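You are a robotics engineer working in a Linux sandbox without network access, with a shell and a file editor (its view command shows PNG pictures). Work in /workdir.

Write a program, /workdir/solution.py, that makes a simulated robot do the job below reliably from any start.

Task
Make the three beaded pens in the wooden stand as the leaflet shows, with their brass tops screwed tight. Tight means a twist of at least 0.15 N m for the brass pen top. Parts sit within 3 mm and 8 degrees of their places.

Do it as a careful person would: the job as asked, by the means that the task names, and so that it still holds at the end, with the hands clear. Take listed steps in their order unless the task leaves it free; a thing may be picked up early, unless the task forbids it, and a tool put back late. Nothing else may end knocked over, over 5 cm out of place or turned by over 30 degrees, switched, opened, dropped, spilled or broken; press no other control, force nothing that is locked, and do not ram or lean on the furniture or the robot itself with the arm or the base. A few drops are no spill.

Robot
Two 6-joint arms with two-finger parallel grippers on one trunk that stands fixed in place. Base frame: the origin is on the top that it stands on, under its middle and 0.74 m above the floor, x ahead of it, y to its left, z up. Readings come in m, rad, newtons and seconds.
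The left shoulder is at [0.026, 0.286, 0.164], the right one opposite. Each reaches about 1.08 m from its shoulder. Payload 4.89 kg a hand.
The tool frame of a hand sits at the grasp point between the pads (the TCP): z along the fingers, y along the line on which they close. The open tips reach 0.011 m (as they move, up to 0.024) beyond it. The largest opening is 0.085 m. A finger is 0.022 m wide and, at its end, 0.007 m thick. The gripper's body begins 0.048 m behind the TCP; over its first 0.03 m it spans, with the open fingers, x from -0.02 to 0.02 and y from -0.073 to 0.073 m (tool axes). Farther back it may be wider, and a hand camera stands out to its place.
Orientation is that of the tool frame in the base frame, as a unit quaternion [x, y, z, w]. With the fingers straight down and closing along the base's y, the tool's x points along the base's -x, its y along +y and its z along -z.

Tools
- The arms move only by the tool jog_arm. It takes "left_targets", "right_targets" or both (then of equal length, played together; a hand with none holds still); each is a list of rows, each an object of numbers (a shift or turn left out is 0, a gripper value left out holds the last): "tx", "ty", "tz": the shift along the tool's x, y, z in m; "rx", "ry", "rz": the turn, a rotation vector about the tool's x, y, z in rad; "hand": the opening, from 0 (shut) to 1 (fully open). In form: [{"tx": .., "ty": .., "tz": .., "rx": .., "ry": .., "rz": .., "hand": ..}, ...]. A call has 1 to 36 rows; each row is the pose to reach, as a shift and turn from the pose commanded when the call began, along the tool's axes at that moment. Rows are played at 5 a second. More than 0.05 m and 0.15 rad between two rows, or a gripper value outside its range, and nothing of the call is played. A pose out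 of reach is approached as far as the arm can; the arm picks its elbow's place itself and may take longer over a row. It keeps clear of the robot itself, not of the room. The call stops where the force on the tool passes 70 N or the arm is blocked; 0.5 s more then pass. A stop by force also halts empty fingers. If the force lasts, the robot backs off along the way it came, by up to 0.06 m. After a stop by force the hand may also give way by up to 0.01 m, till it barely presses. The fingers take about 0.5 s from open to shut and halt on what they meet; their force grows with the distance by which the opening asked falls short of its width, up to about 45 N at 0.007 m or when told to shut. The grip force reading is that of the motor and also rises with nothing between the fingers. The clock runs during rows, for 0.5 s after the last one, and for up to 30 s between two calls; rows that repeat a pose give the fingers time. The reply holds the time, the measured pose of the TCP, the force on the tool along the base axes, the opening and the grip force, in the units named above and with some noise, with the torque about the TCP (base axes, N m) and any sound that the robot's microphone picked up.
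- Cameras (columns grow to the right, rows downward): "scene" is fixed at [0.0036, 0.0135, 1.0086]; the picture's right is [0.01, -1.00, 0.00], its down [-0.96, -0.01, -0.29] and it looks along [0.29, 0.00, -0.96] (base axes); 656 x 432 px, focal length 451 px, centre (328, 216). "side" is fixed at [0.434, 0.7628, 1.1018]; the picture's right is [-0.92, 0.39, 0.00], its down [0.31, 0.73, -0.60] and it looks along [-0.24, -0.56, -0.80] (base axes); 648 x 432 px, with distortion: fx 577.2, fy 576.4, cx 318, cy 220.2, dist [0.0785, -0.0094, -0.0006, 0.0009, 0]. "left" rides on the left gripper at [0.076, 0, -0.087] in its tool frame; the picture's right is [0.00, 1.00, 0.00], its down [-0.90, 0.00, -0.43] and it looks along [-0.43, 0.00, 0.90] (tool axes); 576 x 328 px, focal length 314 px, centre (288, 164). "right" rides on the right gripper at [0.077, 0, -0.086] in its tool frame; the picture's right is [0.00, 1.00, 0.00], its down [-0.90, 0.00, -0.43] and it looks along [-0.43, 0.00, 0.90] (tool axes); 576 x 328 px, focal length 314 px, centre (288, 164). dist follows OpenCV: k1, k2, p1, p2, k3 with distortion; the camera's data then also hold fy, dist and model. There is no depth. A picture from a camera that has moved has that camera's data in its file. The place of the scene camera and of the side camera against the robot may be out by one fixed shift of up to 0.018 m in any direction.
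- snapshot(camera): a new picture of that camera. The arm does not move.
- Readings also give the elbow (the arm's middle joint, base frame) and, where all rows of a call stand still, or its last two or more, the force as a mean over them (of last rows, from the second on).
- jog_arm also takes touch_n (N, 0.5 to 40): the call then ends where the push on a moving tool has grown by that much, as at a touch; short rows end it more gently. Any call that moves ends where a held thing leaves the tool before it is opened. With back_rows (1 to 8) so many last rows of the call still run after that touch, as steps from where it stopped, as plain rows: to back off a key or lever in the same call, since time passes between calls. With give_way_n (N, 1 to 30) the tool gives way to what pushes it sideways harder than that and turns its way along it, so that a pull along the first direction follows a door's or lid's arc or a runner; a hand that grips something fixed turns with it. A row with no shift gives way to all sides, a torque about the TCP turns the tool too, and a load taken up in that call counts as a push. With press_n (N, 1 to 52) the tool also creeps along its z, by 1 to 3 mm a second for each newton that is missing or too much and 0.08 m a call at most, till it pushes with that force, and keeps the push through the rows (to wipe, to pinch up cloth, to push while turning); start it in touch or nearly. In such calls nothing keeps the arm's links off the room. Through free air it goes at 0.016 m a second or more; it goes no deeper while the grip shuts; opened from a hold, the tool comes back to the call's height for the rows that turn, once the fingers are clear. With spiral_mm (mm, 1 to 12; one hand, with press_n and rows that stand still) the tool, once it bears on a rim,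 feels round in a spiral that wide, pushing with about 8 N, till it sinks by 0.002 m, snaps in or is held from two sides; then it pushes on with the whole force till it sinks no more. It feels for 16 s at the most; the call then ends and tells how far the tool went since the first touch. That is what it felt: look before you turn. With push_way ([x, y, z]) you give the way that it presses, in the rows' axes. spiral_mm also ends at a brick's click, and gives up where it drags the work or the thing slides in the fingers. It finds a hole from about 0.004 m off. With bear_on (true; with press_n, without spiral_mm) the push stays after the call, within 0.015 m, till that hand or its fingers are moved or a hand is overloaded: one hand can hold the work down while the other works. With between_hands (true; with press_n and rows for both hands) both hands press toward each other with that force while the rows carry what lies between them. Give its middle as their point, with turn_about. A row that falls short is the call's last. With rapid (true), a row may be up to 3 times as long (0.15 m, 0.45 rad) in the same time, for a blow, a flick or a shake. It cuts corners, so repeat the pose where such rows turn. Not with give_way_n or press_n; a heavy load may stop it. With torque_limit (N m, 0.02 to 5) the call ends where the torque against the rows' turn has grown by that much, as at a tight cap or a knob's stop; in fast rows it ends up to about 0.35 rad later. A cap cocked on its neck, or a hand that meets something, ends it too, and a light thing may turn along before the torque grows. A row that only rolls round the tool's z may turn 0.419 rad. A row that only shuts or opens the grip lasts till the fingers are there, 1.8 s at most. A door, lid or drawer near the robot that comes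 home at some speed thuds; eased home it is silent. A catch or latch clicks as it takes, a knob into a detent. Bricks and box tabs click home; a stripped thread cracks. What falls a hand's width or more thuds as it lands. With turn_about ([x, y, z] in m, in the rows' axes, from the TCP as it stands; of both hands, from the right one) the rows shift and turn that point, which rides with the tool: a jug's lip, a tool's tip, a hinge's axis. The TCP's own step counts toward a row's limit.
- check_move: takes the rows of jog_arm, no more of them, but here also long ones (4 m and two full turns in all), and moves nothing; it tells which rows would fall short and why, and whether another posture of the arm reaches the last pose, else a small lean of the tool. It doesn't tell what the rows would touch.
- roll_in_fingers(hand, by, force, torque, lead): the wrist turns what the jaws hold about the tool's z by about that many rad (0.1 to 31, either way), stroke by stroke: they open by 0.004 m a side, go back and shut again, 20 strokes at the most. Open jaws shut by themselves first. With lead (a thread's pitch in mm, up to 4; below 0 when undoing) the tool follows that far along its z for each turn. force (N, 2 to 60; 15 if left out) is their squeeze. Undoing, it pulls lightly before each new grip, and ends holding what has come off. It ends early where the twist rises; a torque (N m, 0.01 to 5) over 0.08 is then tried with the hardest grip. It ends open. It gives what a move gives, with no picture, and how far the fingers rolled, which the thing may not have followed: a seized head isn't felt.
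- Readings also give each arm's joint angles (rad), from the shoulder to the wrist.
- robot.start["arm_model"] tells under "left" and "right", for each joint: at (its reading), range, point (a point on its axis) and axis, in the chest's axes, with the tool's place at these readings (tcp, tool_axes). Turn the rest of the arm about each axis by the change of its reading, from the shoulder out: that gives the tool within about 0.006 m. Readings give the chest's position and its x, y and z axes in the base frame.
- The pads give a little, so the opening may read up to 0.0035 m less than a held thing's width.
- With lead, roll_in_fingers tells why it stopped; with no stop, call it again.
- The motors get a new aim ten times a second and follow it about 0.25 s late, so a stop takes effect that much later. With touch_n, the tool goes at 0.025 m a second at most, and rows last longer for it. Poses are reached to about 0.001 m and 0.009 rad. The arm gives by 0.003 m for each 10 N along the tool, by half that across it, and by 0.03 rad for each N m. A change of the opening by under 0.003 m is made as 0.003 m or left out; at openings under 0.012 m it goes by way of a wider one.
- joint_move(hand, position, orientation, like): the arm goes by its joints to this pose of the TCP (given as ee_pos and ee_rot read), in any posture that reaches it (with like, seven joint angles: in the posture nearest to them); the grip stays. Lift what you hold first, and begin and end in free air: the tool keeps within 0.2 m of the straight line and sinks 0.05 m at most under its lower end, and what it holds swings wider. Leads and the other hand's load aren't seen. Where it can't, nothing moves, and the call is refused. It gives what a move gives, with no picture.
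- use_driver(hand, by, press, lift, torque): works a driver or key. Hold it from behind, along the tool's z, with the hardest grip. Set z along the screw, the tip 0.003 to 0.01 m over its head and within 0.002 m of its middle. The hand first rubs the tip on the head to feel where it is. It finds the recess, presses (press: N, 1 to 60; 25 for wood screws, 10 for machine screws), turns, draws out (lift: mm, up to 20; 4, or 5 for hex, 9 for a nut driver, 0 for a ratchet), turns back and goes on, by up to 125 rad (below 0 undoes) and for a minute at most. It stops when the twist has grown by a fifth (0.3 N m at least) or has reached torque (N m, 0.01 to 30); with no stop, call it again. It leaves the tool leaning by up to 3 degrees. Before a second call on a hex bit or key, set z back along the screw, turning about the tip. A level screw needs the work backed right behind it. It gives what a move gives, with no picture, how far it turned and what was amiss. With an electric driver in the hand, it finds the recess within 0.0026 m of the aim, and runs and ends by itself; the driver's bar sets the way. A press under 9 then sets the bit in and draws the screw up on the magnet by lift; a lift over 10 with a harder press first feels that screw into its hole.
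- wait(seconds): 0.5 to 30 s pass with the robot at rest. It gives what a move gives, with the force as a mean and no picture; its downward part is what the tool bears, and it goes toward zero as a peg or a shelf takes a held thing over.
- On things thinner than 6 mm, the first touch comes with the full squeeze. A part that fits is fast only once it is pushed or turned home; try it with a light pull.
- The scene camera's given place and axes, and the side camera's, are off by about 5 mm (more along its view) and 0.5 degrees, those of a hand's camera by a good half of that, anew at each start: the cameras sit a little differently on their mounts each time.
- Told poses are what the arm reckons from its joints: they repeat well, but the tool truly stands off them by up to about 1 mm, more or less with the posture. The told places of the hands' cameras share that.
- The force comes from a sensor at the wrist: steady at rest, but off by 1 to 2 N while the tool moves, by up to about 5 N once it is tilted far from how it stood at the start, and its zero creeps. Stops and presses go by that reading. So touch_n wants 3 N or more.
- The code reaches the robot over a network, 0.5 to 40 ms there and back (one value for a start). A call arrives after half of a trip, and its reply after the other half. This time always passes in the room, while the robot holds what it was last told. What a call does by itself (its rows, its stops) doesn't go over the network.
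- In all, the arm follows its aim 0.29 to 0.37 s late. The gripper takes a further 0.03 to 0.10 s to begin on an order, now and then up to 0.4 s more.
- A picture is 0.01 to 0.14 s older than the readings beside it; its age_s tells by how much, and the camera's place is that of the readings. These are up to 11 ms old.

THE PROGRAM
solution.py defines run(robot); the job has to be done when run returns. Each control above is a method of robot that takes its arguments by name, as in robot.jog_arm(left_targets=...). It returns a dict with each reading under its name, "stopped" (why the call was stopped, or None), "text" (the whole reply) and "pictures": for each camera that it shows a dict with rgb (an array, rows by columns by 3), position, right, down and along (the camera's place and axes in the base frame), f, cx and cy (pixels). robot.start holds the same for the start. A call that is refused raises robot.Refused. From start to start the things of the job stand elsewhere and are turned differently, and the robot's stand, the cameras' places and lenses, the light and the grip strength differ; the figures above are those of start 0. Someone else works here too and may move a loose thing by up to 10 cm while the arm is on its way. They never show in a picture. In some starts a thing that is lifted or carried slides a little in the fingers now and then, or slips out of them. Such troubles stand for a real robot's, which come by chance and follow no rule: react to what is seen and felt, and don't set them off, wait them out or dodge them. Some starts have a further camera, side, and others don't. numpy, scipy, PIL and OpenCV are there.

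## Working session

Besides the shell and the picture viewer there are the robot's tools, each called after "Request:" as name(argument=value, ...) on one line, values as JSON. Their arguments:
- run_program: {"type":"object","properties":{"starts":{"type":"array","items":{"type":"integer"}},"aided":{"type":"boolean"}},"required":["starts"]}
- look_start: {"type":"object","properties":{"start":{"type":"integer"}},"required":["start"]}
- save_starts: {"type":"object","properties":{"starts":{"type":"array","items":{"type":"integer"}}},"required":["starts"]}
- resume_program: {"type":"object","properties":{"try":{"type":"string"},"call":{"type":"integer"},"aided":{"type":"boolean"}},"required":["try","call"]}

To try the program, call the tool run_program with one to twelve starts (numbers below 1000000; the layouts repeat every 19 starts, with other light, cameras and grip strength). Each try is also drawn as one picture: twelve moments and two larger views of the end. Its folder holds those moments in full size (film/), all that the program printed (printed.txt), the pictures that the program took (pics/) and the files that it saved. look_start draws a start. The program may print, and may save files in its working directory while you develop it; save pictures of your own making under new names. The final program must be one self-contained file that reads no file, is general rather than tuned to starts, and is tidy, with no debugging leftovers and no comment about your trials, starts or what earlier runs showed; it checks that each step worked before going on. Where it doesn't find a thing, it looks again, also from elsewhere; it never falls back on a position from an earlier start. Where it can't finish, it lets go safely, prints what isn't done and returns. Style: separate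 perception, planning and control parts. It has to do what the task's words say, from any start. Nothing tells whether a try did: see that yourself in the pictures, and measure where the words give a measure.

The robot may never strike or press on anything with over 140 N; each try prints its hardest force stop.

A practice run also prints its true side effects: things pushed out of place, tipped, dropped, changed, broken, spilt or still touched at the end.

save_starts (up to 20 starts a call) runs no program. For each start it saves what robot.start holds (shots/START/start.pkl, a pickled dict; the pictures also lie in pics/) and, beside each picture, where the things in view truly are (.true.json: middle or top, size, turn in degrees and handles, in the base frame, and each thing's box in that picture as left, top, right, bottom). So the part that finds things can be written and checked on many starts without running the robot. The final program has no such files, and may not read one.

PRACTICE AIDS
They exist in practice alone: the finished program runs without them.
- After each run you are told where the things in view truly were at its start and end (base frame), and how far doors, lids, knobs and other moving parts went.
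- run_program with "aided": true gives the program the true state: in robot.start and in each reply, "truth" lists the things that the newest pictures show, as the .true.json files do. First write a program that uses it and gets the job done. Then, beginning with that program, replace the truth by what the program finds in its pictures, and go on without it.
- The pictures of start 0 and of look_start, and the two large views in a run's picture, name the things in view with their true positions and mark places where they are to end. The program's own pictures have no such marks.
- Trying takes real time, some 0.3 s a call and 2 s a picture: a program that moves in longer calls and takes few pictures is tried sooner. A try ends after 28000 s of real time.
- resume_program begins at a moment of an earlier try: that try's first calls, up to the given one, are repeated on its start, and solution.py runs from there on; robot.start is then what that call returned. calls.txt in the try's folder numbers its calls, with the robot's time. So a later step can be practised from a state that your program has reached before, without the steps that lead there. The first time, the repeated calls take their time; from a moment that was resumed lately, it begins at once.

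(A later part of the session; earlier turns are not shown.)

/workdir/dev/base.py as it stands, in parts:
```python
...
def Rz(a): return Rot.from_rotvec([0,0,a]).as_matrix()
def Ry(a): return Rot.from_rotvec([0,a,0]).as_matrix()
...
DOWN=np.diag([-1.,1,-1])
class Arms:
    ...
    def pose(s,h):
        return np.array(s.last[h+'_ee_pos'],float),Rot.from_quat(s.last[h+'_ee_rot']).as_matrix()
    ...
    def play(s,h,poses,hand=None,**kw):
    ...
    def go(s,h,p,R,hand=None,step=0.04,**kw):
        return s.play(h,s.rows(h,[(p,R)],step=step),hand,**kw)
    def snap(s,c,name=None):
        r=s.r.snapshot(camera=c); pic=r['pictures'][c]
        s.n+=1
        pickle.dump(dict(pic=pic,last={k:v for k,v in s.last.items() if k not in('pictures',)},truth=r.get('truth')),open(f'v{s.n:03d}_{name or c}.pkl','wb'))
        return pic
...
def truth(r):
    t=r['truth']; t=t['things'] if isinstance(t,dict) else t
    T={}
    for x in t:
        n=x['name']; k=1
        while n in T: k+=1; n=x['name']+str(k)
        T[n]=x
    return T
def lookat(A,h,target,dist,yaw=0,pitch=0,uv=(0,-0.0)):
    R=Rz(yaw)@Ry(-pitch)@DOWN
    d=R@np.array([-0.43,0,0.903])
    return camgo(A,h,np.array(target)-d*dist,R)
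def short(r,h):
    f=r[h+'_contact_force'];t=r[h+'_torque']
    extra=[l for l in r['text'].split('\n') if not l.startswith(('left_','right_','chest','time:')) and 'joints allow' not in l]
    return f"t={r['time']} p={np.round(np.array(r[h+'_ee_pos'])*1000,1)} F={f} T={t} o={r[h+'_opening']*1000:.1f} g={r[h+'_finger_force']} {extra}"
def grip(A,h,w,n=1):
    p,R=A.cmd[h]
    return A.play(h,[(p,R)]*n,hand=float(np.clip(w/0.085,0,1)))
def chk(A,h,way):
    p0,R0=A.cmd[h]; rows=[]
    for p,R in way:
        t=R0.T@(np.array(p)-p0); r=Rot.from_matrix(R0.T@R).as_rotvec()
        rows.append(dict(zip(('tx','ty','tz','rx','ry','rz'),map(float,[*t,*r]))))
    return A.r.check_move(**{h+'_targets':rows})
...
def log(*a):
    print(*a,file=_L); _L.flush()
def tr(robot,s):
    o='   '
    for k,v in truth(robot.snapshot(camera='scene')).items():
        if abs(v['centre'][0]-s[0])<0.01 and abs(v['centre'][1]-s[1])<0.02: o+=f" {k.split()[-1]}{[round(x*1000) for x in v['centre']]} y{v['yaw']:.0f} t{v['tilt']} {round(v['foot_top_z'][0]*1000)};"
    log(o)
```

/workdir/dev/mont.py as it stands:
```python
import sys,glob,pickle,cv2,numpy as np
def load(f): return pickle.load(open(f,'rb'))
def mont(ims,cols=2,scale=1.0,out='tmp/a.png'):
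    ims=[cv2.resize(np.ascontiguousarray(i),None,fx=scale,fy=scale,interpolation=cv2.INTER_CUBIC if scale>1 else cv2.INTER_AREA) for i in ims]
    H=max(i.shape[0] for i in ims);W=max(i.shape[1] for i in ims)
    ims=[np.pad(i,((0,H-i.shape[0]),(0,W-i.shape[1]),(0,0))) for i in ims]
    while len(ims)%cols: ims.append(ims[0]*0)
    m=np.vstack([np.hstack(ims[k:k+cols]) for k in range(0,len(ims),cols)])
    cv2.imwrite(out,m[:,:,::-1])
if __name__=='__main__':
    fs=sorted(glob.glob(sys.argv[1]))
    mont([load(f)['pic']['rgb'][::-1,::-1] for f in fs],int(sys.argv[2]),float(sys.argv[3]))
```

```bash
cd /workdir; cat > dev/e7.py <<'EOF'
def run(robot):
    A=Arms(robot)
    s=np.array([0.2093,-0.0405])
    h='left'
    az=np.radians(-115); R=Rz(az)@Ry(-np.radians(55))@DOWN
    g=np.array([s[0],s[1],0.064]); p=g-R[:,2]*0.014
    A.go(h,[0.36,0.25,0.25],DOWN,hand=0.35)
    A.go(h,p-R[:,2]*0.12+[0,0,0.03],R); log(short(A.last,h),A.last['left_joint angles'])
    A.go(h,p-R[:,2]*0.05,R); log(short(A.last,h)); A.snap(h)
    A.go(h,p,R,touch_n=6); log(short(A.last,h),A.last['left_joint angles'])
    log(short(grip(A,h,0),h)); A.snap(h); A.snap('right');A.snap('scene'); A.snap('side')
    tr(robot,s)
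    h='right'
    for i in range(8):
        A.last=robot.roll_in_fingers(hand=h,by=6.0,force=30,torque=0.2,lead=1.0); log(short(A.last,h),A.last['right_joint angles'][-1]); log('    L',short(A.last,'left')[:100])
        tr(robot,s)
        if 'rolled: 6.0' not in A.last['text']: break
    A.snap(h)
EOF
cat dev/base.py dev/e7.py > solution.py
```

```text
(no output)
```

Request:
resume_program(try="006_start0", call=127, aided=true)

```text
start 0: the program ran to its end; ended at 325 s after 26 calls; force stops 0; side effects: pn pen1 is still touched; picture: runs/009_start0/film.png
truly, at the start (base frame, m): wooden pen stand middle [0.209, -0.041, 0.02], turned -100.0 degrees; red round bead middle [0.244, 0.248, 0.016], turned 38.0 degrees; white disc bead middle [0.305, 0.17, 0.018], turned -90.0 degrees; green faceted bead middle [0.255, 0.332, 0.007], turned 65.0 degrees; gold beadable pen middle [0.29, -0.35, 0.075], turned -90.0 degrees; teal faceted bead middle [0.394, 0.318, 0.007], turned -153.0 degrees; blue round bead middle [0.306, 0.017, 0.008], turned -170.0 degrees; orange disc bead middle [0.305, 0.23, 0.018], turned -90.0 degrees; pink beadable pen middle [0.29, -0.23, 0.075], turned -90.0 degrees; yellow disc bead middle [0.195, 0.23, 0.018], turned -90.0 degrees; purple faceted bead middle [0.142, 0.253, 0.007], turned 156.0 degrees; pink round bead middle [0.247, 0.192, 0.016], turned -170.0 degrees; blue beadable pen middle [0.29, -0.29, 0.075], turned -90.0 degrees; brass pen top middle [0.375, -0.28, 0.008], turned 44.0 degrees; brass pen top middle [0.241, -0.243, 0.016], turned -9.0 degrees; brass pen top middle [0.238, -0.333, 0.016], turned 167.0 degrees
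truly, at the end (base frame, m): wooden pen stand middle [0.21, -0.041, 0.02], turned -100.0 degrees; red round bead middle [0.244, 0.248, 0.016], turned 38.0 degrees; white disc bead middle [0.305, 0.17, 0.018], turned -90.0 degrees; green faceted bead middle [0.255, 0.332, 0.007], turned 65.0 degrees; gold beadable pen middle [0.29, -0.35, 0.075], turned -90.0 degrees; teal faceted bead middle [0.21, -0.04, 0.103], turned 151.0 degrees; blue round bead middle [0.21, -0.04, 0.118], turned 141.0 degrees; orange disc bead middle [0.21, -0.039, 0.131], turned 178.0 degrees; pink beadable pen middle [0.21, -0.04, 0.075], turned -107.0 degrees; yellow disc bead middle [0.195, 0.23, 0.018], turned -90.0 degrees; purple faceted bead middle [0.142, 0.253, 0.007], turned 156.0 degrees; pink round bead middle [0.247, 0.192, 0.016], turned -170.0 degrees; blue beadable pen middle [0.29, -0.29, 0.075], turned -90.0 degrees; brass pen top middle [0.21, -0.04, 0.145], turned -60.0 degrees; brass pen top middle [0.241, -0.243, 0.016], turned -9.0 degrees; brass pen top middle [0.238, -0.333, 0.016], turned 167.0 degrees
```

```bash
cd /workdir; cut -c1-330 runs/009_start0/log.txt | sed 's/bead[^;]*;//g'; python3 - <<'EOF'
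import sys; sys.path.insert(0,'dev')
from mont import *
fs=sorted(glob.glob('runs/009_start0/v*.pkl'))
I=[load(f)['pic']['rgb'] for f in fs]
mont([I[1][::-1,::-1],I[-1][::-1,::-1],I[3][40:370,40:616],I[4][40:370,:576]],2,1.2)
EOF
```

```text
t=133.3 p=[256.1  58.9 170.6] F=[2.1, 0.5, 1.6] T=[0.14, 0.06, -0.19] o=29.6 g=0.1 [] [0.161, -0.251, 0.0, 2.449, 1.831, 0.661, -2.025]
t=134.6 p=[232.    6.7 100.7] F=[2.3, 0.3, 1.7] T=[0.17, 0.07, -0.22] o=29.6 g=0.1 []
t=137.3 p=[215.1 -30.5  72.1] F=[1.7, -0.1, 1.4] T=[0.17, 0.03, -0.19] o=29.6 g=0.0 [] [0.468, 0.25, 0.0, 2.553, 2.852, 0.613, -1.51]
t=138.4 p=[214.6 -30.1  72. ] F=[1.4, 0.1, 1.4] T=[0.14, -0.03, -0.24] o=9.9 g=44.4 []
    stand[210, -41, 20] y-100 t0 0;    pen[209, -41, 75] y-92 t0 8; top[209, -41, 149] y-46 t0 141;
t=167.1 p=[209.4 -41.1 165.3] F=[0.6, -0.4, 0.7] T=[0.06, 0.08, 0.0] o=24.8 g=0.1 ['fingers rolled: 6.004', 'strokes: 4'] 0.572
    L t=167.1 p=[214.7 -30.2  72. ] F=[2.0, -0.1, 1.7] T=[0.21, 0.02, -0.21] o=9.9 g=44.8 ['fingers rolled
    stand[210, -41, 20] y-100 t0 0;    pen[210, -41, 75] y-93 t0 8; top[210, -41, 149] y-30 t0 140;
t=195.6 p=[210.2 -41.7 163.9] F=[0.2, -0.2, 0.8] T=[0.03, 0.04, 0.01] o=24.8 g=0.0 ['fingers rolled: 6.004', 'strokes: 4'] 0.283
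    L t=195.6 p=[214.7 -30.2  72. ] F=[2.1, -0.4, 0.9] T=[0.13, 0.08, -0.24] o=9.9 g=44.7 ['fingers rolled
    stand[210, -41, 20] y-100 t0 0;    pen[210, -41, 75] y-93 t0 8; top[210, -41, 148] y-13 t0 140;
t=224.8 p=[210.8 -41.5 162.9] F=[0.4, -0.1, 0.0] T=[0.02, 0.05, 0.0] o=24.8 g=0.1 ['fingers rolled: 6.004', 'strokes: 4'] -0.005
    L t=224.8 p=[214.6 -30.2  72. ] F=[2.0, 0.1, 1.1] T=[0.14, 0.08, -0.21] o=9.9 g=45.0 ['fingers rolled:
    stand[210, -41, 20] y-100 t0 0;    pen[210, -41, 75] y-93 t0 8; top[210, -41, 147] y3 t0 139;
t=252.8 p=[210.9 -41.5 161.8] F=[0.0, -0.9, 0.4] T=[0.12, 0.0, 0.0] o=24.8 g=0.0 ['fingers rolled: 6.004', 'strokes: 4'] -0.293
    L t=252.8 p=[214.6 -30.2  72. ] F=[1.6, -0.1, 1.1] T=[0.14, 0.04, -0.19] o=9.9 g=44.9 ['fingers rolled
    stand[210, -41, 20] y-100 t0 0;    pen[210, -41, 75] y-93 t0 8; top[210, -41, 147] y18 t0 138;
t=272.4 p=[211.6 -40.9 160.4] F=[0.5, -0.3, 0.7] T=[0.04, 0.09, 0.0] o=24.8 g=0.1 ['fingers rolled: 6.004', 'strokes: 3'] 2.56
    L t=272.4 p=[214.6 -30.2  72. ] F=[2.1, 0.2, 0.9] T=[0.11, 0.12, -0.25] o=9.9 g=44.7 ['fingers rolled:
    stand[210, -41, 20] y-100 t0 0;    pen[210, -41, 75] y-93 t1 8; top[210, -41, 146] y33 t1 138;
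t=300.6 p=[211.8 -41.2 159.6] F=[0.1, 0.4, 0.8] T=[-0.05, 0.01, 0.0] o=24.8 g=0.0 ['fingers rolled: 6.004', 'strokes: 3'] 2.279
    L t=300.6 p=[214.7 -30.2  72. ] F=[2.2, 0.6, 1.4] T=[0.1, 0.08, -0.21] o=9.9 g=45.1 ['fingers rolled: 
    stand[210, -41, 20] y-100 t0 0;    pen[210, -41, 75] y-94 t1 8; top[210, -40, 145] y47 t1 137;
t=324.9 p=[211.2 -40.5 159.8] F=[0.0, 0.5, 0.4] T=[-0.07, 0.01, 0.01] o=24.8 g=0.1 ['fingers rolled: 1.85', 'strokes: 3', 'stopped: the twist at the wrist rose to the torque asked for'] 0.279
    L t=324.9 p=[214.7 -30.2  72. ] F=[1.7, 0.6, 1.2] T=[0.08, 0.04, -0.15] o=9.9 g=45.1 ['fingers rolled:
    stand[210, -41, 20] y-100 t0 0;    pen[210, -40, 75] y-107 t1 8; top[210, -40, 145] y-60 t1 137;
```

View /workdir/tmp/a.png

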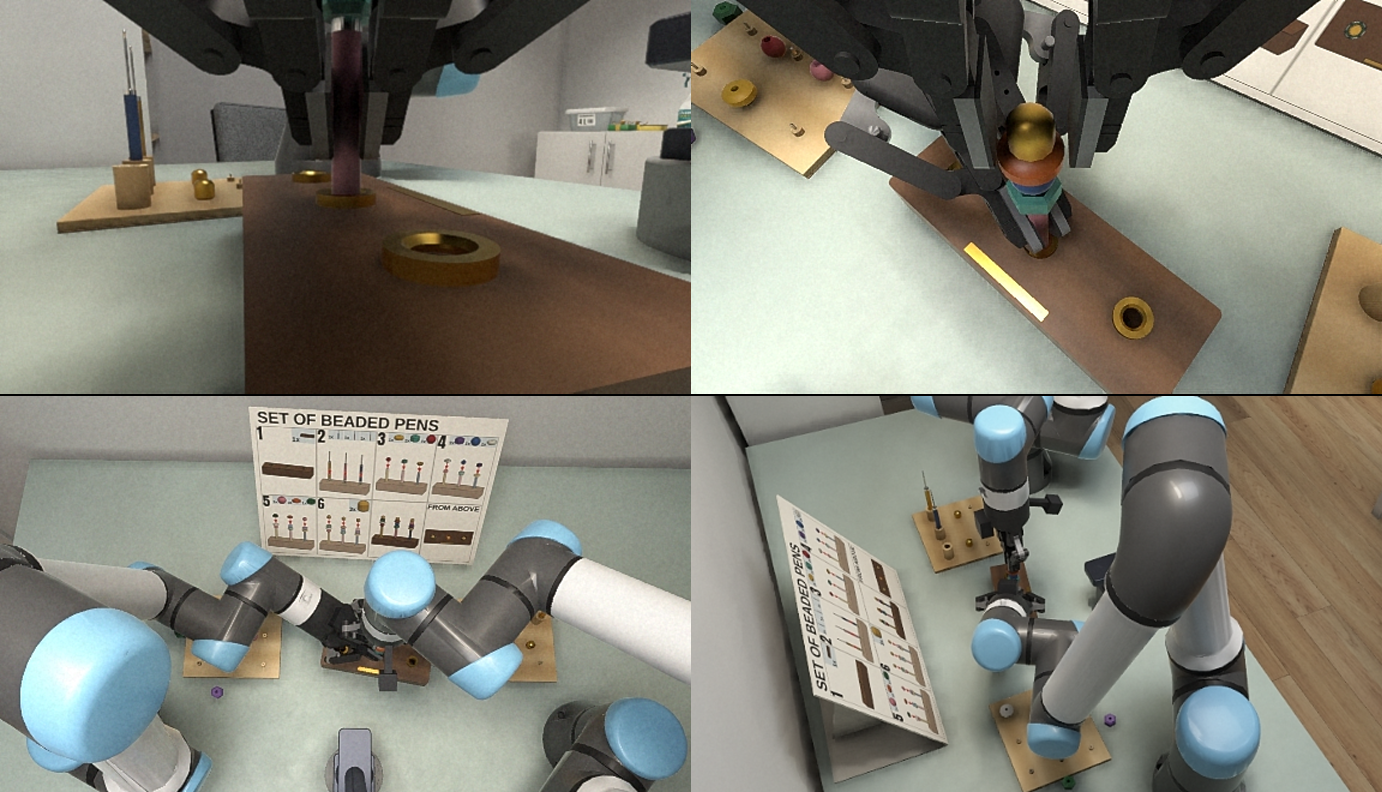

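```bash
cd /workdir; tail -1 runs/009_start0/calls.txt; cat > dev/e8.py <<'EOF'
def yaws(r):
    T=truth(r); return [ (v['yaw']) for k,v in T.items() if abs(v['centre'][0]-0.21)<0.01 and abs(v['centre'][1]+0.04)<0.01 and 'pen' in k and 'stand' not in k]
def run(robot):
    A=Arms(robot)
    h='right'
    p,R=A.pose(h)
    p=np.array([0.2098,-0.0405,0.1622])
    A.go(h,p,R)
    log(short(grip(A,h,0,3),h))
    a=0
    for d in [-0.06]*8+[0.06]*10+[0.15]*8+[-0.1]*10:
        a+=d
        A.play(h,[(p,R@Rz(a))]*4); r=A.last
        log(f"{a:.2f} Tz={r['right_torque'][2]} L={r['left_torque'][2]} F={r['right_contact_force']}",yaws(robot.snapshot(camera='right')),[l for l in r['text'].split('\n') if 'sound' in l or 'heard' in l])
EOF
cat dev/base.py dev/e8.py > solution.py
```

```text
153 324.9 s snapshot
```

Request:
resume_program(try="009_start0", call=153, aided=true)

```text
start 0: the program ran to its end; ended at 382 s after 74 calls; force stops 0; side effects: pn top0 is still touched; pn pen1 is still touched; picture: runs/010_start0/film.png
truly, at the start (base frame, m): wooden pen stand middle [0.209, -0.041, 0.02], turned -100.0 degrees; red round bead middle [0.244, 0.248, 0.016], turned 38.0 degrees; white disc bead middle [0.305, 0.17, 0.018], turned -90.0 degrees; green faceted bead middle [0.255, 0.332, 0.007], turned 65.0 degrees; gold beadable pen middle [0.29, -0.35, 0.075], turned -90.0 degrees; teal faceted bead middle [0.394, 0.318, 0.007], turned -153.0 degrees; blue round bead middle [0.306, 0.017, 0.008], turned -170.0 degrees; orange disc bead middle [0.305, 0.23, 0.018], turned -90.0 degrees; pink beadable pen middle [0.29, -0.23, 0.075], turned -90.0 degrees; yellow disc bead middle [0.195, 0.23, 0.018], turned -90.0 degrees; purple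 faceted bead middle [0.142, 0.253, 0.007], turned 156.0 degrees; pink round bead middle [0.247, 0.192, 0.016], turned -170.0 degrees; blue beadable pen middle [0.29, -0.29, 0.075], turned -90.0 degrees; brass pen top middle [0.375, -0.28, 0.008], turned 44.0 degrees; brass pen top middle [0.241, -0.243, 0.016], turned -9.0 degrees; brass pen top middle [0.238, -0.333, 0.016], turned 167.0 degrees
truly, at the end (base frame, m): wooden pen stand middle [0.21, -0.041, 0.02], turned -100.0 degrees; red round bead middle [0.244, 0.248, 0.016], turned 38.0 degrees; white disc bead middle [0.305, 0.17, 0.018], turned -90.0 degrees; green faceted bead middle [0.255, 0.332, 0.007], turned 65.0 degrees; gold beadable pen middle [0.29, -0.35, 0.075], turned -90.0 degrees; teal faceted bead middle [0.21, -0.04, 0.103], turned 106.0 degrees; blue round bead middle [0.21, -0.04, 0.118], turned 96.0 degrees; orange disc bead middle [0.21, -0.04, 0.131], turned 133.0 degrees; pink beadable pen middle [0.21, -0.04, 0.075], turned -152.0 degrees; purple faceted bead middle [0.142, 0.253, 0.007], turned 156.0 degrees; pink round bead middle [0.247, 0.192, 0.016], turned -170.0 degrees; blue beadable pen middle [0.29, -0.29, 0.075], turned -90.0 degrees; brass pen top middle [0.21, -0.04, 0.145], turned -51.0 degrees; brass pen top middle [0.241, -0.243, 0.016], turned -9.0 degrees; brass pen top middle [0.238, -0.333, 0.016], turned 167.0 degrees; pen board middle [0.25, -0.29, 0.019], turned -90.0 degrees
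```

```bash
cd /workdir; cut -c1-150 runs/010_start0/log.txt
```

```text
t=327.3 p=[209.6 -40.4 162.6] F=[0.5, -0.4, 0.8] T=[0.01, 0.0, 0.0] o=16.0 g=44.7 []
-0.06 Tz=-0.1 L=-0.07 F=[0.4, 0.1, 0.9] [-107.0, -57.0] []
-0.12 Tz=-0.1 L=-0.08 F=[0.0, 0.0, 0.7] [-107.0, -53.0] []
-0.18 Tz=-0.08 L=-0.1 F=[0.1, -0.2, 0.4] [-107.0, -50.0] []
-0.24 Tz=-0.07 L=-0.11 F=[0.3, 0.1, 0.7] [-107.0, -46.0] []
-0.30 Tz=-0.06 L=-0.17 F=[0.8, -1.0, 1.0] [-107.0, -43.0] []
-0.36 Tz=-0.05 L=-0.16 F=[0.2, 0.1, 0.3] [-107.0, -40.0] []
-0.42 Tz=-0.03 L=-0.12 F=[0.3, -2.2, 0.6] [-107.0, -36.0] []
-0.48 Tz=-0.02 L=-0.17 F=[0.2, -1.3, 0.8] [-107.0, -33.0] []
-0.42 Tz=0.04 L=-0.23 F=[0.2, -0.7, 0.6] [-107.0, -36.0] []
-0.36 Tz=0.05 L=-0.23 F=[-0.5, 0.1, 0.7] [-107.0, -39.0] []
-0.30 Tz=0.05 L=-0.25 F=[0.1, 0.1, 0.6] [-107.0, -43.0] []
-0.24 Tz=0.06 L=-0.21 F=[0.1, -0.1, 0.5] [-107.0, -46.0] []
-0.18 Tz=0.08 L=-0.27 F=[-0.4, -0.1, 0.7] [-107.0, -50.0] []
-0.12 Tz=0.1 L=-0.29 F=[0.2, -0.1, 0.7] [-107.0, -53.0] []
-0.06 Tz=0.11 L=-0.3 F=[-0.3, -0.2, 1.0] [-107.0, -56.0] []
0.00 Tz=0.1 L=-0.31 F=[0.0, -0.4, 0.3] [-107.0, -60.0] []
0.06 Tz=0.23 L=-0.46 F=[0.1, 0.0, 1.3] [-108.0, -62.0] []
0.12 Tz=0.21 L=-0.43 F=[0.2, 0.8, 0.6] [-108.0, -62.0] []
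0.27 Tz=0.14 L=-0.34 F=[-0.4, 0.0, 0.6] [-108.0, -62.0] []
0.42 Tz=0.12 L=-0.29 F=[-0.9, 0.5, 0.8] [-108.0, -62.0] []
0.57 Tz=0.25 L=-0.43 F=[0.5, -0.1, 0.6] [-111.0, -65.0] []
0.72 Tz=0.09 L=-0.26 F=[0.5, 1.3, 0.7] [-120.0, -73.0] []
0.87 Tz=0.23 L=-0.41 F=[-0.7, 0.6, 0.5] [-128.0, -82.0] []
1.02 Tz=0.18 L=-0.38 F=[0.3, -0.3, 0.4] [-136.0, -90.0] []
1.17 Tz=0.2 L=-0.36 F=[-0.3, 2.2, 0.4] [-145.0, -98.0] []
1.32 Tz=0.23 L=-0.44 F=[0.2, 1.0, 0.7] [-153.0, -107.0] []
1.22 Tz=-0.09 L=-0.06 F=[1.7, 1.7, 1.1] [-152.0, -102.0] []
1.12 Tz=-0.09 L=-0.08 F=[0.9, 0.4, 1.3] [-152.0, -96.0] []
1.02 Tz=-0.05 L=-0.14 F=[0.0, 1.3, 0.6] [-152.0, -90.0] []
0.92 Tz=-0.02 L=-0.14 F=[0.0, 0.3, 1.0] [-152.0, -85.0] []
0.82 Tz=-0.02 L=-0.17 F=[-0.3, -0.3, 1.1] [-152.0, -79.0] []
0.72 Tz=-0.02 L=-0.17 F=[0.2, -0.1, 0.9] [-152.0, -73.0] []
0.62 Tz=0.0 L=-0.2 F=[-0.7, -0.5, 1.2] [-152.0, -68.0] []
0.52 Tz=0.0 L=-0.19 F=[0.5, -0.5, 1.0] [-152.0, -62.0] []
0.42 Tz=-0.01 L=-0.14 F=[-0.3, -0.4, 2.0] [-152.0, -56.0] []
0.32 Tz=-0.01 L=-0.15 F=[-0.7, -0.5, 1.1] [-152.0, -51.0] []
```

```bash
cd /workdir
cat > dev/e9.py <<'EOF'
def run(robot):
    A=Arms(robot)
    for h in('left','right'):
        p,R=A.pose(h); A.go(h,[p[0],p[1],0.36],R)
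    A.go('right',[0.40,-0.12,0.30],DOWN)
    A.go('left',[0.40,0.30,0.36],DOWN)
    h='left'
    for w in (0.085,0.06,0.04,0.02,0.0):
        grip(A,h,w,3); A.snap(h,'fing')
    grip(A,h,0.085)
    lookat(A,h,[0.37,-0.12,0.37],0.30,yaw=-np.pi/2,pitch=0.9); A.snap(h,'hand'); log(short(A.last,h))
    grip(A,'right',0.02); A.go('right',[0.40,-0.12,0.30],Rz(np.pi/2)@DOWN); A.snap(h,'hand')
    A.go('right',[0.40,-0.45,0.30],DOWN)
    A.go(h,[0.36,0.2,0.33],Rz(-np.pi/2)@DOWN)
    A.go(h,[0.25,0.15,0.25],Rz(-2.4)@Ry(-0.5)@DOWN); A.snap(h,'pole'); log(short(A.last,h))
    A.go(h,[0.28,0.0,0.25],Rz(-2.9)@Ry(-0.6)@DOWN); A.snap(h,'pole'); log(short(A.last,h))
    A.go(h,[0.3,0.0,0.25],Rz(-np.pi/2)@DOWN)
    A.cmd[h]=A.pose(h)
    grip(A,h,0.02)
    for z in (0.03,0.08,0.12,0.16,0.25,0.35,0.5):
        R=Rz(-np.pi/2)@DOWN
        r=chk(A,h,[([0.3,0,z],R),([-0.1,0,z],R)]); log(z,r['text'])
EOF
cat dev/base.py dev/e9.py > solution.py
```

```text
(no output)
```

Request:
run_program(starts=[9], aided=true)

```text
start 9: the program ran to its end; ended at 34 s after 35 calls; force stops 0; side effects: none; picture: runs/011_start9/film.png
truly, at the start (base frame, m): wooden pen stand middle [0.328, -0.001, 0.02], turned -93.0 degrees; red round bead middle [0.315, 0.336, 0.017], turned 95.0 degrees; white disc bead middle [0.405, 0.22, 0.018], turned -90.0 degrees; green faceted bead middle [0.201, 0.133, 0.007], turned 55.0 degrees; gold beadable pen middle [0.39, -0.3, 0.075], turned -90.0 degrees; teal faceted bead middle [0.41, 0.1, 0.007], turned 53.0 degrees; blue round bead middle [0.239, 0.35, 0.008], turned -114.0 degrees; orange disc bead middle [0.405, 0.28, 0.018], turned -90.0 degrees; pink beadable pen middle [0.39, -0.18, 0.075], turned -90.0 degrees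; yellow disc bead middle [0.295, 0.28, 0.018], turned -90.0 degrees; purple faceted bead middle [0.501, 0.302, 0.007], turned 10.0 degrees; pink round bead middle [0.363, 0.262, 0.016], turned -90.0 degrees; blue beadable pen middle [0.39, -0.24, 0.075], turned -90.0 degrees; brass pen top middle [0.463, -0.364, 0.008], turned -87.0 degrees; brass pen top middle [0.355, -0.183, 0.016], turned 166.0 degrees; brass pen top middle [0.305, -0.3, 0.021], turned 90.0 degrees
truly, at the end (base frame, m): wooden pen stand middle [0.328, -0.001, 0.02], turned -93.0 degrees; red round bead middle [0.315, 0.336, 0.017], turned 95.0 degrees; white disc bead middle [0.405, 0.22, 0.018], turned -90.0 degrees; green faceted bead middle [0.201, 0.133, 0.007], turned 55.0 degrees; gold beadable pen middle [0.39, -0.3, 0.075], turned -90.0 degrees; teal faceted bead middle [0.41, 0.1, 0.007], turned 53.0 degrees; blue round bead middle [0.239, 0.35, 0.008], turned -114.0 degrees; orange disc bead middle [0.405, 0.28, 0.018], turned -90.0 degrees; pink beadable pen middle [0.39, -0.18, 0.075], turned -90.0 degrees; yellow disc bead middle [0.295, 0.28, 0.018], turned -90.0 degrees; purple faceted bead middle [0.501, 0.302, 0.007], turned 10.0 degrees; pink round bead middle [0.363, 0.262, 0.016], turned -90.0 degrees; blue beadable pen middle [0.39, -0.24, 0.075], turned -90.0 degrees; brass pen top middle [0.463, -0.364, 0.008], turned -87.0 degrees; brass pen top middle [0.355, -0.183, 0.016], turned 166.0 degrees; brass pen top middle [0.305, -0.3, 0.021], turned 90.0 degrees
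```

```bash
cd /workdir; cut -c1-220 runs/011_start9/log.txt; python3 - <<'EOF'
import sys; sys.path.insert(0,'dev')
from mont import *
fs=sorted(glob.glob('runs/011_start9/v*.pkl'))
I=[load(f)['pic']['rgb'][::-1,::-1] for f in fs]
mont(I[5:],2,1.3)
EOF
```

```text
t=16.4 p=[369.9  57.  442.9] F=[0.6, -0.9, -0.4] T=[0.05, 0.07, -0.1] o=84.8 g=0.1 []
t=28.2 p=[249.3 149.6 249.7] F=[-0.2, 0.3, -0.3] T=[-0.02, 0.01, 0.02] o=84.8 g=0.1 []
t=29.7 p=[279.8  -0.  249.4] F=[-1.0, -0.1, -0.9] T=[0.03, -0.02, 0.01] o=84.8 g=0.1 []
0.03 left hand would fall short: row 2 (row 2: the arm would meet the robot's body; short by 0.196 m and 0.0 rad; no clear posture reaches the last pose from here; it does with the tool turned by [-0.192, -0.192, 0.0] ra
0.08 left hand would fall short: row 2 (row 2: the arm would meet the robot's body; short by 0.174 m and 0.0 rad; no clear posture reaches the last pose from here; it does with the tool turned by [-0.192, -0.192, 0.0] ra
0.12 left hand would fall short: row 2 (row 2: the arm would meet the robot's body; short by 0.164 m and 0.0 rad; no clear posture reaches the last pose from here; it does with the tool turned by [-0.192, -0.192, 0.0] ra
0.16 left hand would fall short: row 2 (row 2: the arm would meet the robot's body; short by 0.154 m and 0.0 rad; no clear posture reaches the last pose from here; it does with the tool turned by [-0.367, -0.367, 0.0] ra
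0.25 left hand would fall short: row 2 (row 2: the arm would meet the robot's body; short by 0.133 m and 0.0 rad; no clear posture reaches the last pose from here)
0.35 left hand would fall short: row 2 (row 2: the arm would meet the robot's body; short by 0.11 m and 0.0 rad; no clear posture reaches the last pose from here)
0.5 left hand would fall short: row 2 (row 2: the arm would meet the robot's body; short by 0.074 m and 0.0 rad; no clear posture reaches the last pose from here)
```

View /workdir/tmp/a.png

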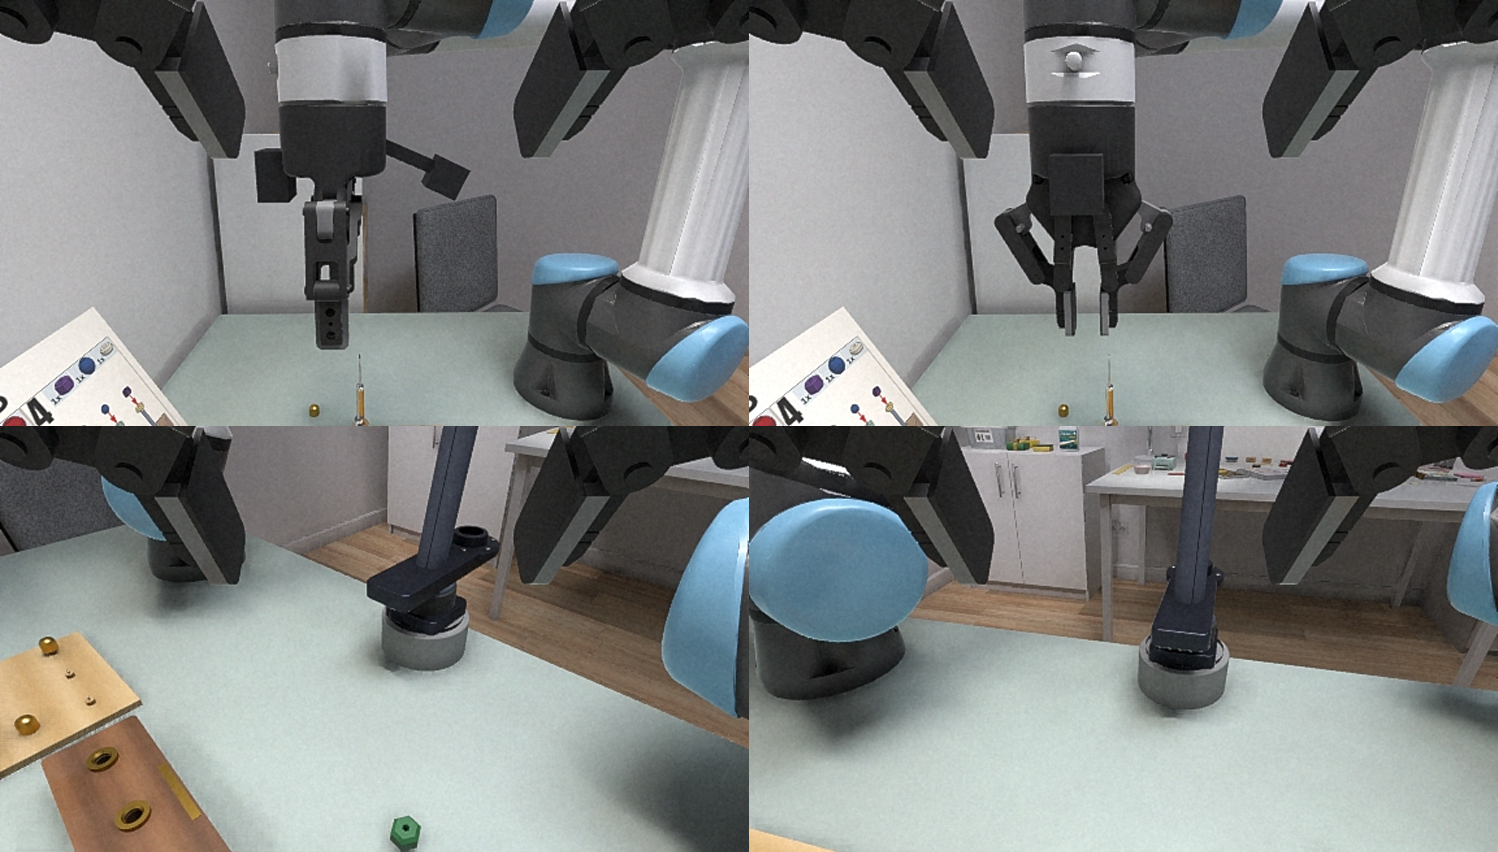

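```bash
cd /workdir; cat >> dev/mont.py <<'EOF'
def proj(pic,P):
    d=np.asarray(P)-pic['position']; z=d@pic['along']
    return np.stack([pic['cx']+pic['f']*(d@pic['right'])/z,pic['cy']+pic['f']*(d@pic['down'])/z],-1)
def ortho(pic,o,ex,ey,xr,yr,res=0.0005,grid=0.02):
    xs=np.arange(*xr,res); ys=np.arange(*yr,res)
    P=np.array(o)+xs[None,:,None]*np.array(ex)+ys[:,None,None]*np.array(ey)
    uv=(proj(pic,P)-0.5).astype(np.float32)
    im=cv2.remap(pic['rgb'],uv[...,0],uv[...,1],cv2.INTER_CUBIC)
    if grid:
        im=(255*(im/255.)**0.6).astype(np.uint8)
        for x in np.arange(np.ceil(xr[0]/grid)*grid,xr[1],grid):
            i=int((x-xr[0])/res); im[::3,min(i,im.shape[1]-1)]=(255,0,0); cv2.putText(im,'%d'%round(x*1000),(i+1,10),0,0.35,(255,255,0))
        for y in np.arange(np.ceil(yr[0]/grid)*grid,yr[1],grid):
            i=int((y-yr[0])/res); im[min(i,im.shape[0]-1),::3]=(255,0,0); cv2.putText(im,'%d'%round(y*1000),(1,i-1),0,0.35,(255,255,0))
    return im
EOF
python3 - <<'EOF'
import sys; sys.path.insert(0,'dev')
from mont import *
fs=sorted(glob.glob('runs/011_start9/v*.pkl'))
D=[load(f) for f in fs]
a=ortho(D[5]['pic'],D[5]['last']['right_ee_pos'],[-1,0,0],[0,0,-1],(-0.1,0.12),(-0.24,0.04))
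b=ortho(D[6]['pic'],D[6]['last']['right_ee_pos'],[-1,0,0],[0,0,-1],(-0.1,0.12),(-0.24,0.04))
c=ortho(D[7]['pic'],[0,0,0],[-1,0,0],[0,0,-1],(-0.16,0.2),(-0.42,0.03),0.0008,0.04)
mont([a,b,c],3,1)
EOF
```

```text
(no output)
```

View /workdir/tmp/a.png

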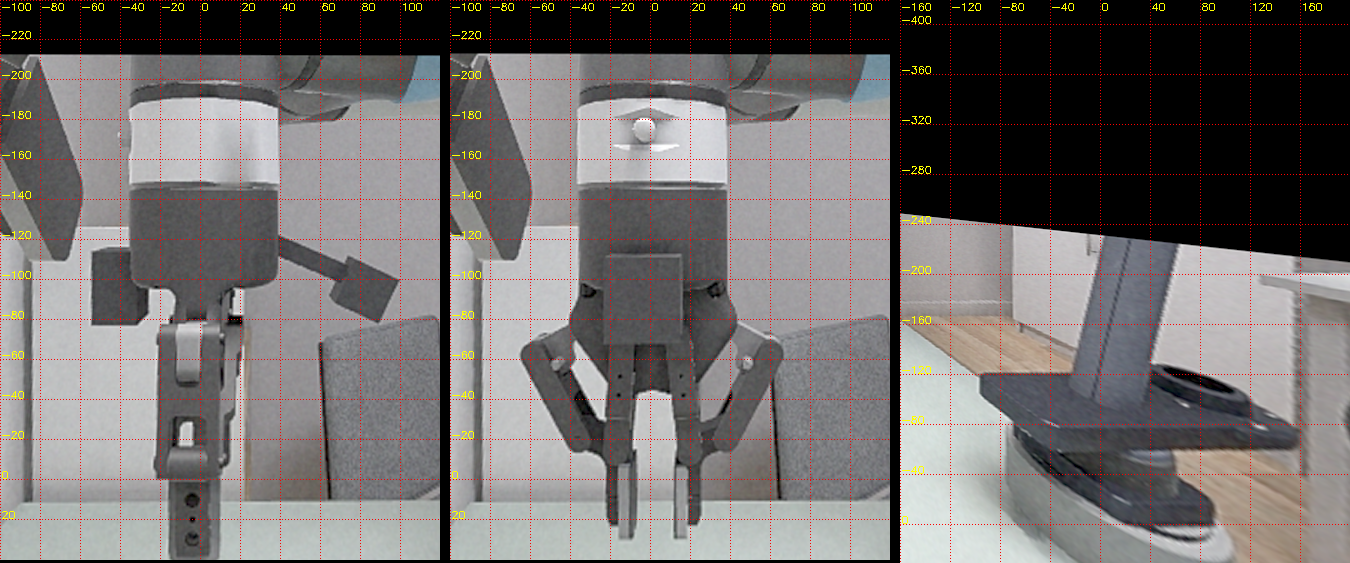

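```bash
cd /workdir; mkdir -p src; cat > src/a_head.py <<'EOF'
"""Make three beaded pens in the wooden stand and screw their brass tops tight.

The file has four parts: the kit and some geometry, perception (pictures to
poses), planning (poses to clear arm paths) and control (paths to robot calls,
and the steps of the job with their checks). Lengths are in m, angles in rad,
and poses are in the base frame unless a name says otherwise.
"""
import itertools
from dataclasses import dataclass, field, replace
from typing import NamedTuple

import cv2
import numpy as np
from scipy import ndimage
from scipy.optimize import least_squares, linear_sum_assignment
from scipy.spatial.transform import Rotation

# =============================================================================
# Geometry
# =============================================================================

UP = np.array([0.0, 0.0, 1.0])
FINGERS_DOWN = np.diag([-1.0, 1.0, -1.0])
HANDS = ("left", "right")


class Trouble(Exception):
    """A step did not work out; the message says which."""


class Pose(NamedTuple):
    p: np.ndarray
    R: np.ndarray

    def moved(self, shift):
        return Pose(self.p + shift, self.R)

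    def at_height(self, z):
        return Pose(np.array([self.p[0], self.p[1], z]), self.R)

    def to_base(self, local):
        return self.p + np.asarray(local) @ self.R.T

    def to_local(self, point):
        return (np.asarray(point) - self.p) @ self.R


def turn(vector):
    return Rotation.from_rotvec(vector).as_matrix()


def turn_z(angle):
    return turn([0.0, 0.0, angle])


def attitude(yaw, pitch=0.0):
    """Tool axes with the fingers down, leaning by pitch toward the heading yaw."""
    return turn_z(yaw) @ turn([0.0, -pitch, 0.0]) @ FINGERS_DOWN


def heading(angle):
    return np.array([np.cos(angle), np.sin(angle), 0.0])


def unit(v):
    return v / np.linalg.norm(v, axis=-1, keepdims=True)


def length(v):
    return float(np.linalg.norm(v))


def wrap(angle):
    return (angle + np.pi) % (2 * np.pi) - np.pi


def angle_between(a, b):
    return float(np.arccos(np.clip(unit(a) @ unit(b), -1, 1)))


def turn_between(Ra, Rb):
    return Rotation.from_matrix(Ra.T @ Rb).as_rotvec()


def other(hand):
    return HANDS[hand == "left"]


EOF
cat > src/p_arm.py <<'EOF'
# =============================================================================
# Planning: the robot's shape
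# =============================================================================

MAX_OPENING = 0.0853
PAD_HALF_WIDTH = 0.011


def tip_reach(opening):
    """How far the finger tips stand beyond the TCP; they swing forward as they shut."""
    swing = 0.037 - (MAX_OPENING - opening) / 2
    return np.sqrt(0.0575 ** 2 - swing ** 2) - 0.033


def ball_row(a, b, radius, count):
    """Balls (x, y, z, radius) spread evenly from a to b."""
    return np.column_stack([np.linspace(a, b, count), np.full(count, radius)])


def hand_balls(opening):
    """Balls that cover the gripper and its camera, in the tool frame."""
    gap, tip = opening / 2, tip_reach(opening)
    knuckle = np.array([0.056 + 0.14 * gap, -0.058 - 0.6 * gap])
    heel = np.array([gap + 0.022, tip - 0.044])
    finger = []
    for z in (0.0035, 0.009, 0.016, 0.024, 0.032):
        finger.append(ball_row([-0.008, gap + 0.0035, tip - z], [0.008, gap + 0.0035, tip - z], 0.004, 4))
    for z in (0.011, 0.019, 0.028):
        finger.append(ball_row([-0.006, gap + 0.008, tip - z], [0.006, gap + 0.008, tip - z], 0.006, 2))
    for x in (-0.009, 0.009):
        finger.append(ball_row([x, *heel], [x, *knuckle], 0.011, 5))
        finger.append(ball_row([x, gap + 0.012, tip - 0.043], [x, 0.020, -0.062], 0.011, 3))
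    finger = np.vstack(finger)
    return np.vstack([
        finger, finger * [1, -1, 1, 1],
        ball_row([0, -0.026, -0.076], [0, 0.026, -0.076], 0.024, 3),
        ball_row([0, 0, -0.115], [0, 0, -0.295], 0.044, 7),
        ball_row([-0.040, 0, -0.092], [-0.040, 0, -0.102], 0.026, 2),
        ball_row([0.046, 0, -0.114], [0.062, 0, -0.106], 0.010, 2),
        [[0.082, 0, -0.095, 0.024]]])


class Arm:
    """Kinematics of one arm in its working posture: elbow up, wrist reaching forward."""

    def __init__(self, hand, start):
        model = start["arm_model"][hand]
        points = np.array(model["point"]) + start["chest position"]
        across = np.array(model["axis"][1])
        self.side = 1.0 if hand == "left" else -1.0
        self.base = points[0]
        self.limits = np.array(model["range"])[[0, 1, 3, 4, 5, 6]]
        self.insets = -self.side * (points - self.base) @ across
        flat = points - np.outer(points @ across, across)
        self.upper, self.fore = length(flat[3] - flat[1]), length(flat[4] - flat[3])
        self.wrist = length(flat[6, :2] - flat[5, :2])
        self.tool = points[5, 2] - model["tcp"][2] - start["chest position"][2]

    def _plane(self, swing):
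        """The forward and leftward directions of the plane in which the arm bends."""
        h, zero = -self.side * swing, np.zeros_like(swing)
        return (np.stack([np.cos(h), np.sin(h), zero], -1),
                np.stack([-np.sin(h), np.cos(h), zero], -1))

    def joints(self, poses):
        """Joint angles for each pose; NaN where it is out of reach."""
        P, R = np.array([q.p for q in poses]), np.array([q.R for q in poses])
        x, z = R[:, :, 0], R[:, :, 2]
        centre = P - self.tool * z - self.base
        with np.errstate(invalid="ignore", divide="ignore"):
            swing = (-self.side * np.arctan2(centre[:, 1], centre[:, 0])
                     - np.arcsin(self.insets[5] / np.hypot(centre[:, 0], centre[:, 1])))
            forward, left = self._plane(swing)
            axis = unit(np.cross(z, left))
            end = centre - self.wrist * axis
            out, high = (end * forward).sum(1), end[:, 2]
            elbow = np.arccos((out ** 2 + high ** 2 - self.upper ** 2 - self.fore ** 2)
                              / (2 * self.upper * self.fore))
        shoulder = np.arctan2(out, high) - np.arctan2(
            self.fore * np.sin(elbow), self.upper + self.fore * np.cos(elbow))
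        nod = shoulder + elbow - np.arctan2(-axis[:, 2], (axis * forward).sum(1))
        lean = np.arccos(np.clip(-self.side * (z * left).sum(1), -1, 1))
        roll = -self.side * np.arctan2((np.cross(axis, -x) * z).sum(1), -(axis * x).sum(1))
        return np.stack([swing, shoulder, elbow, nod, lean, roll], 1)

    def slack(self, q):
        """The least distance of any joint from its end; negative where out of reach."""
        room = np.minimum(q - self.limits[:, 0], self.limits[:, 1] - q).min(1)
        return np.nan_to_num(room, nan=-1.0)

    def _chain(self, q):
        forward, left = self._plane(q[:, 0])

        def along(angle):
            return np.sin(angle)[:, None] * forward + np.cos(angle)[:, None] * UP

        elbow = self.base + self.upper * along(q[:, 1])
        end = elbow + self.fore * along(q[:, 1] + q[:, 2])
        return -self.side * left, elbow, end, along(q[:, 1] + q[:, 2] - q[:, 3] + np.pi / 2)

    def poses(self, q):
        inward, _, end, axis = self._chain(q)
        z = (np.cos(q[:, 4:5]) * inward
             + np.sin(q[:, 4:5]) * self.side * np.cross(axis, inward))
        roll = -self.side * q[:, 5:6]
        x = -np.cos(roll) * axis - np.sin(roll) * np.cross(z, axis)
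        P = end + self.insets[5] * inward + self.wrist * axis + self.tool * z
        return [Pose(p, R) for p, R in zip(P, np.stack([x, np.cross(z, x), z], -1))]

    def link_balls(self, q):
        """Balls that cover the links: (foot to upper arm, elbow to wrist), per posture."""
        inward, elbow, end, axis = self._chain(q)
        base = np.broadcast_to(self.base, elbow.shape)
        shoulder, wrist = self.insets[1] * inward, end + self.insets[5] * inward

        def cover(*links):
            return np.concatenate([
                np.concatenate([np.linspace(a, b, n, axis=1), np.full((len(q), n, 1), r)], 2)
                for a, b, r, n in links], 1)

        return (cover((base - 0.14 * UP, base + 0.02 * UP, 0.072, 4),
                      (base + 0.06 * inward, base + 0.16 * inward, 0.068, 3),
                      (base + shoulder, elbow + shoulder, 0.060, 10)),
                cover((elbow + shoulder, elbow, 0.066, 3),
                      (elbow, end, 0.048, 11),
                      (end - 0.025 * inward, wrist, 0.046, 5),
                      (wrist - 0.025 * axis, wrist + self.wrist * axis, 0.046, 4)))


EOF
cat src/a_head.py src/p_arm.py > tmp/t.py; cat >> tmp/t.py <<'EOF'
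import pickle,glob
st=pickle.load(open('shots/0/start.pkl','rb'))
for h in HANDS:
    A=Arm(h,st); print(A.upper,A.fore,A.wrist,A.tool,A.insets.round(4))
    E=[];F=[]
    for f in glob.glob('runs/*/v*.pkl'):
        l=pickle.load(open(f,'rb'))['last']
        P=Pose(np.array(l[h+'_ee_pos']),Rotation.from_quat(l[h+'_ee_rot']).as_matrix())
        q=A.joints([P]); E.append(q[0]-np.array(l[h+'_joint angles'])[[0,1,3,4,5,6]])
        Q=A.poses(q)[0]; F.append([length(Q.p-P.p),length(turn_between(Q.R,P.R))])
    print(np.abs(E).max(0).round(3),np.max(F,0))
print(len(hand_balls(0.02)))
EOF
python3 tmp/t.py
```

```text
0.4250556487282507 0.3920301100339382 0.1001187794310159 0.24199999999999994 [0.    0.138 0.138 0.007 0.007 0.134 0.134]
[0.002 0.003 0.002 0.003 0.002 0.004] [2.77555756e-16 4.00794758e-16]
0.42500107603615206 0.39198267140563453 0.10008095842483672 0.24200000000000005 [0.     0.1379 0.1379 0.007  0.0069 0.1339 0.134 ]
[0.002 0.002 0.002 0.002 0.002 0.003] [3.65133538e-16 3.95323254e-16]
99
```

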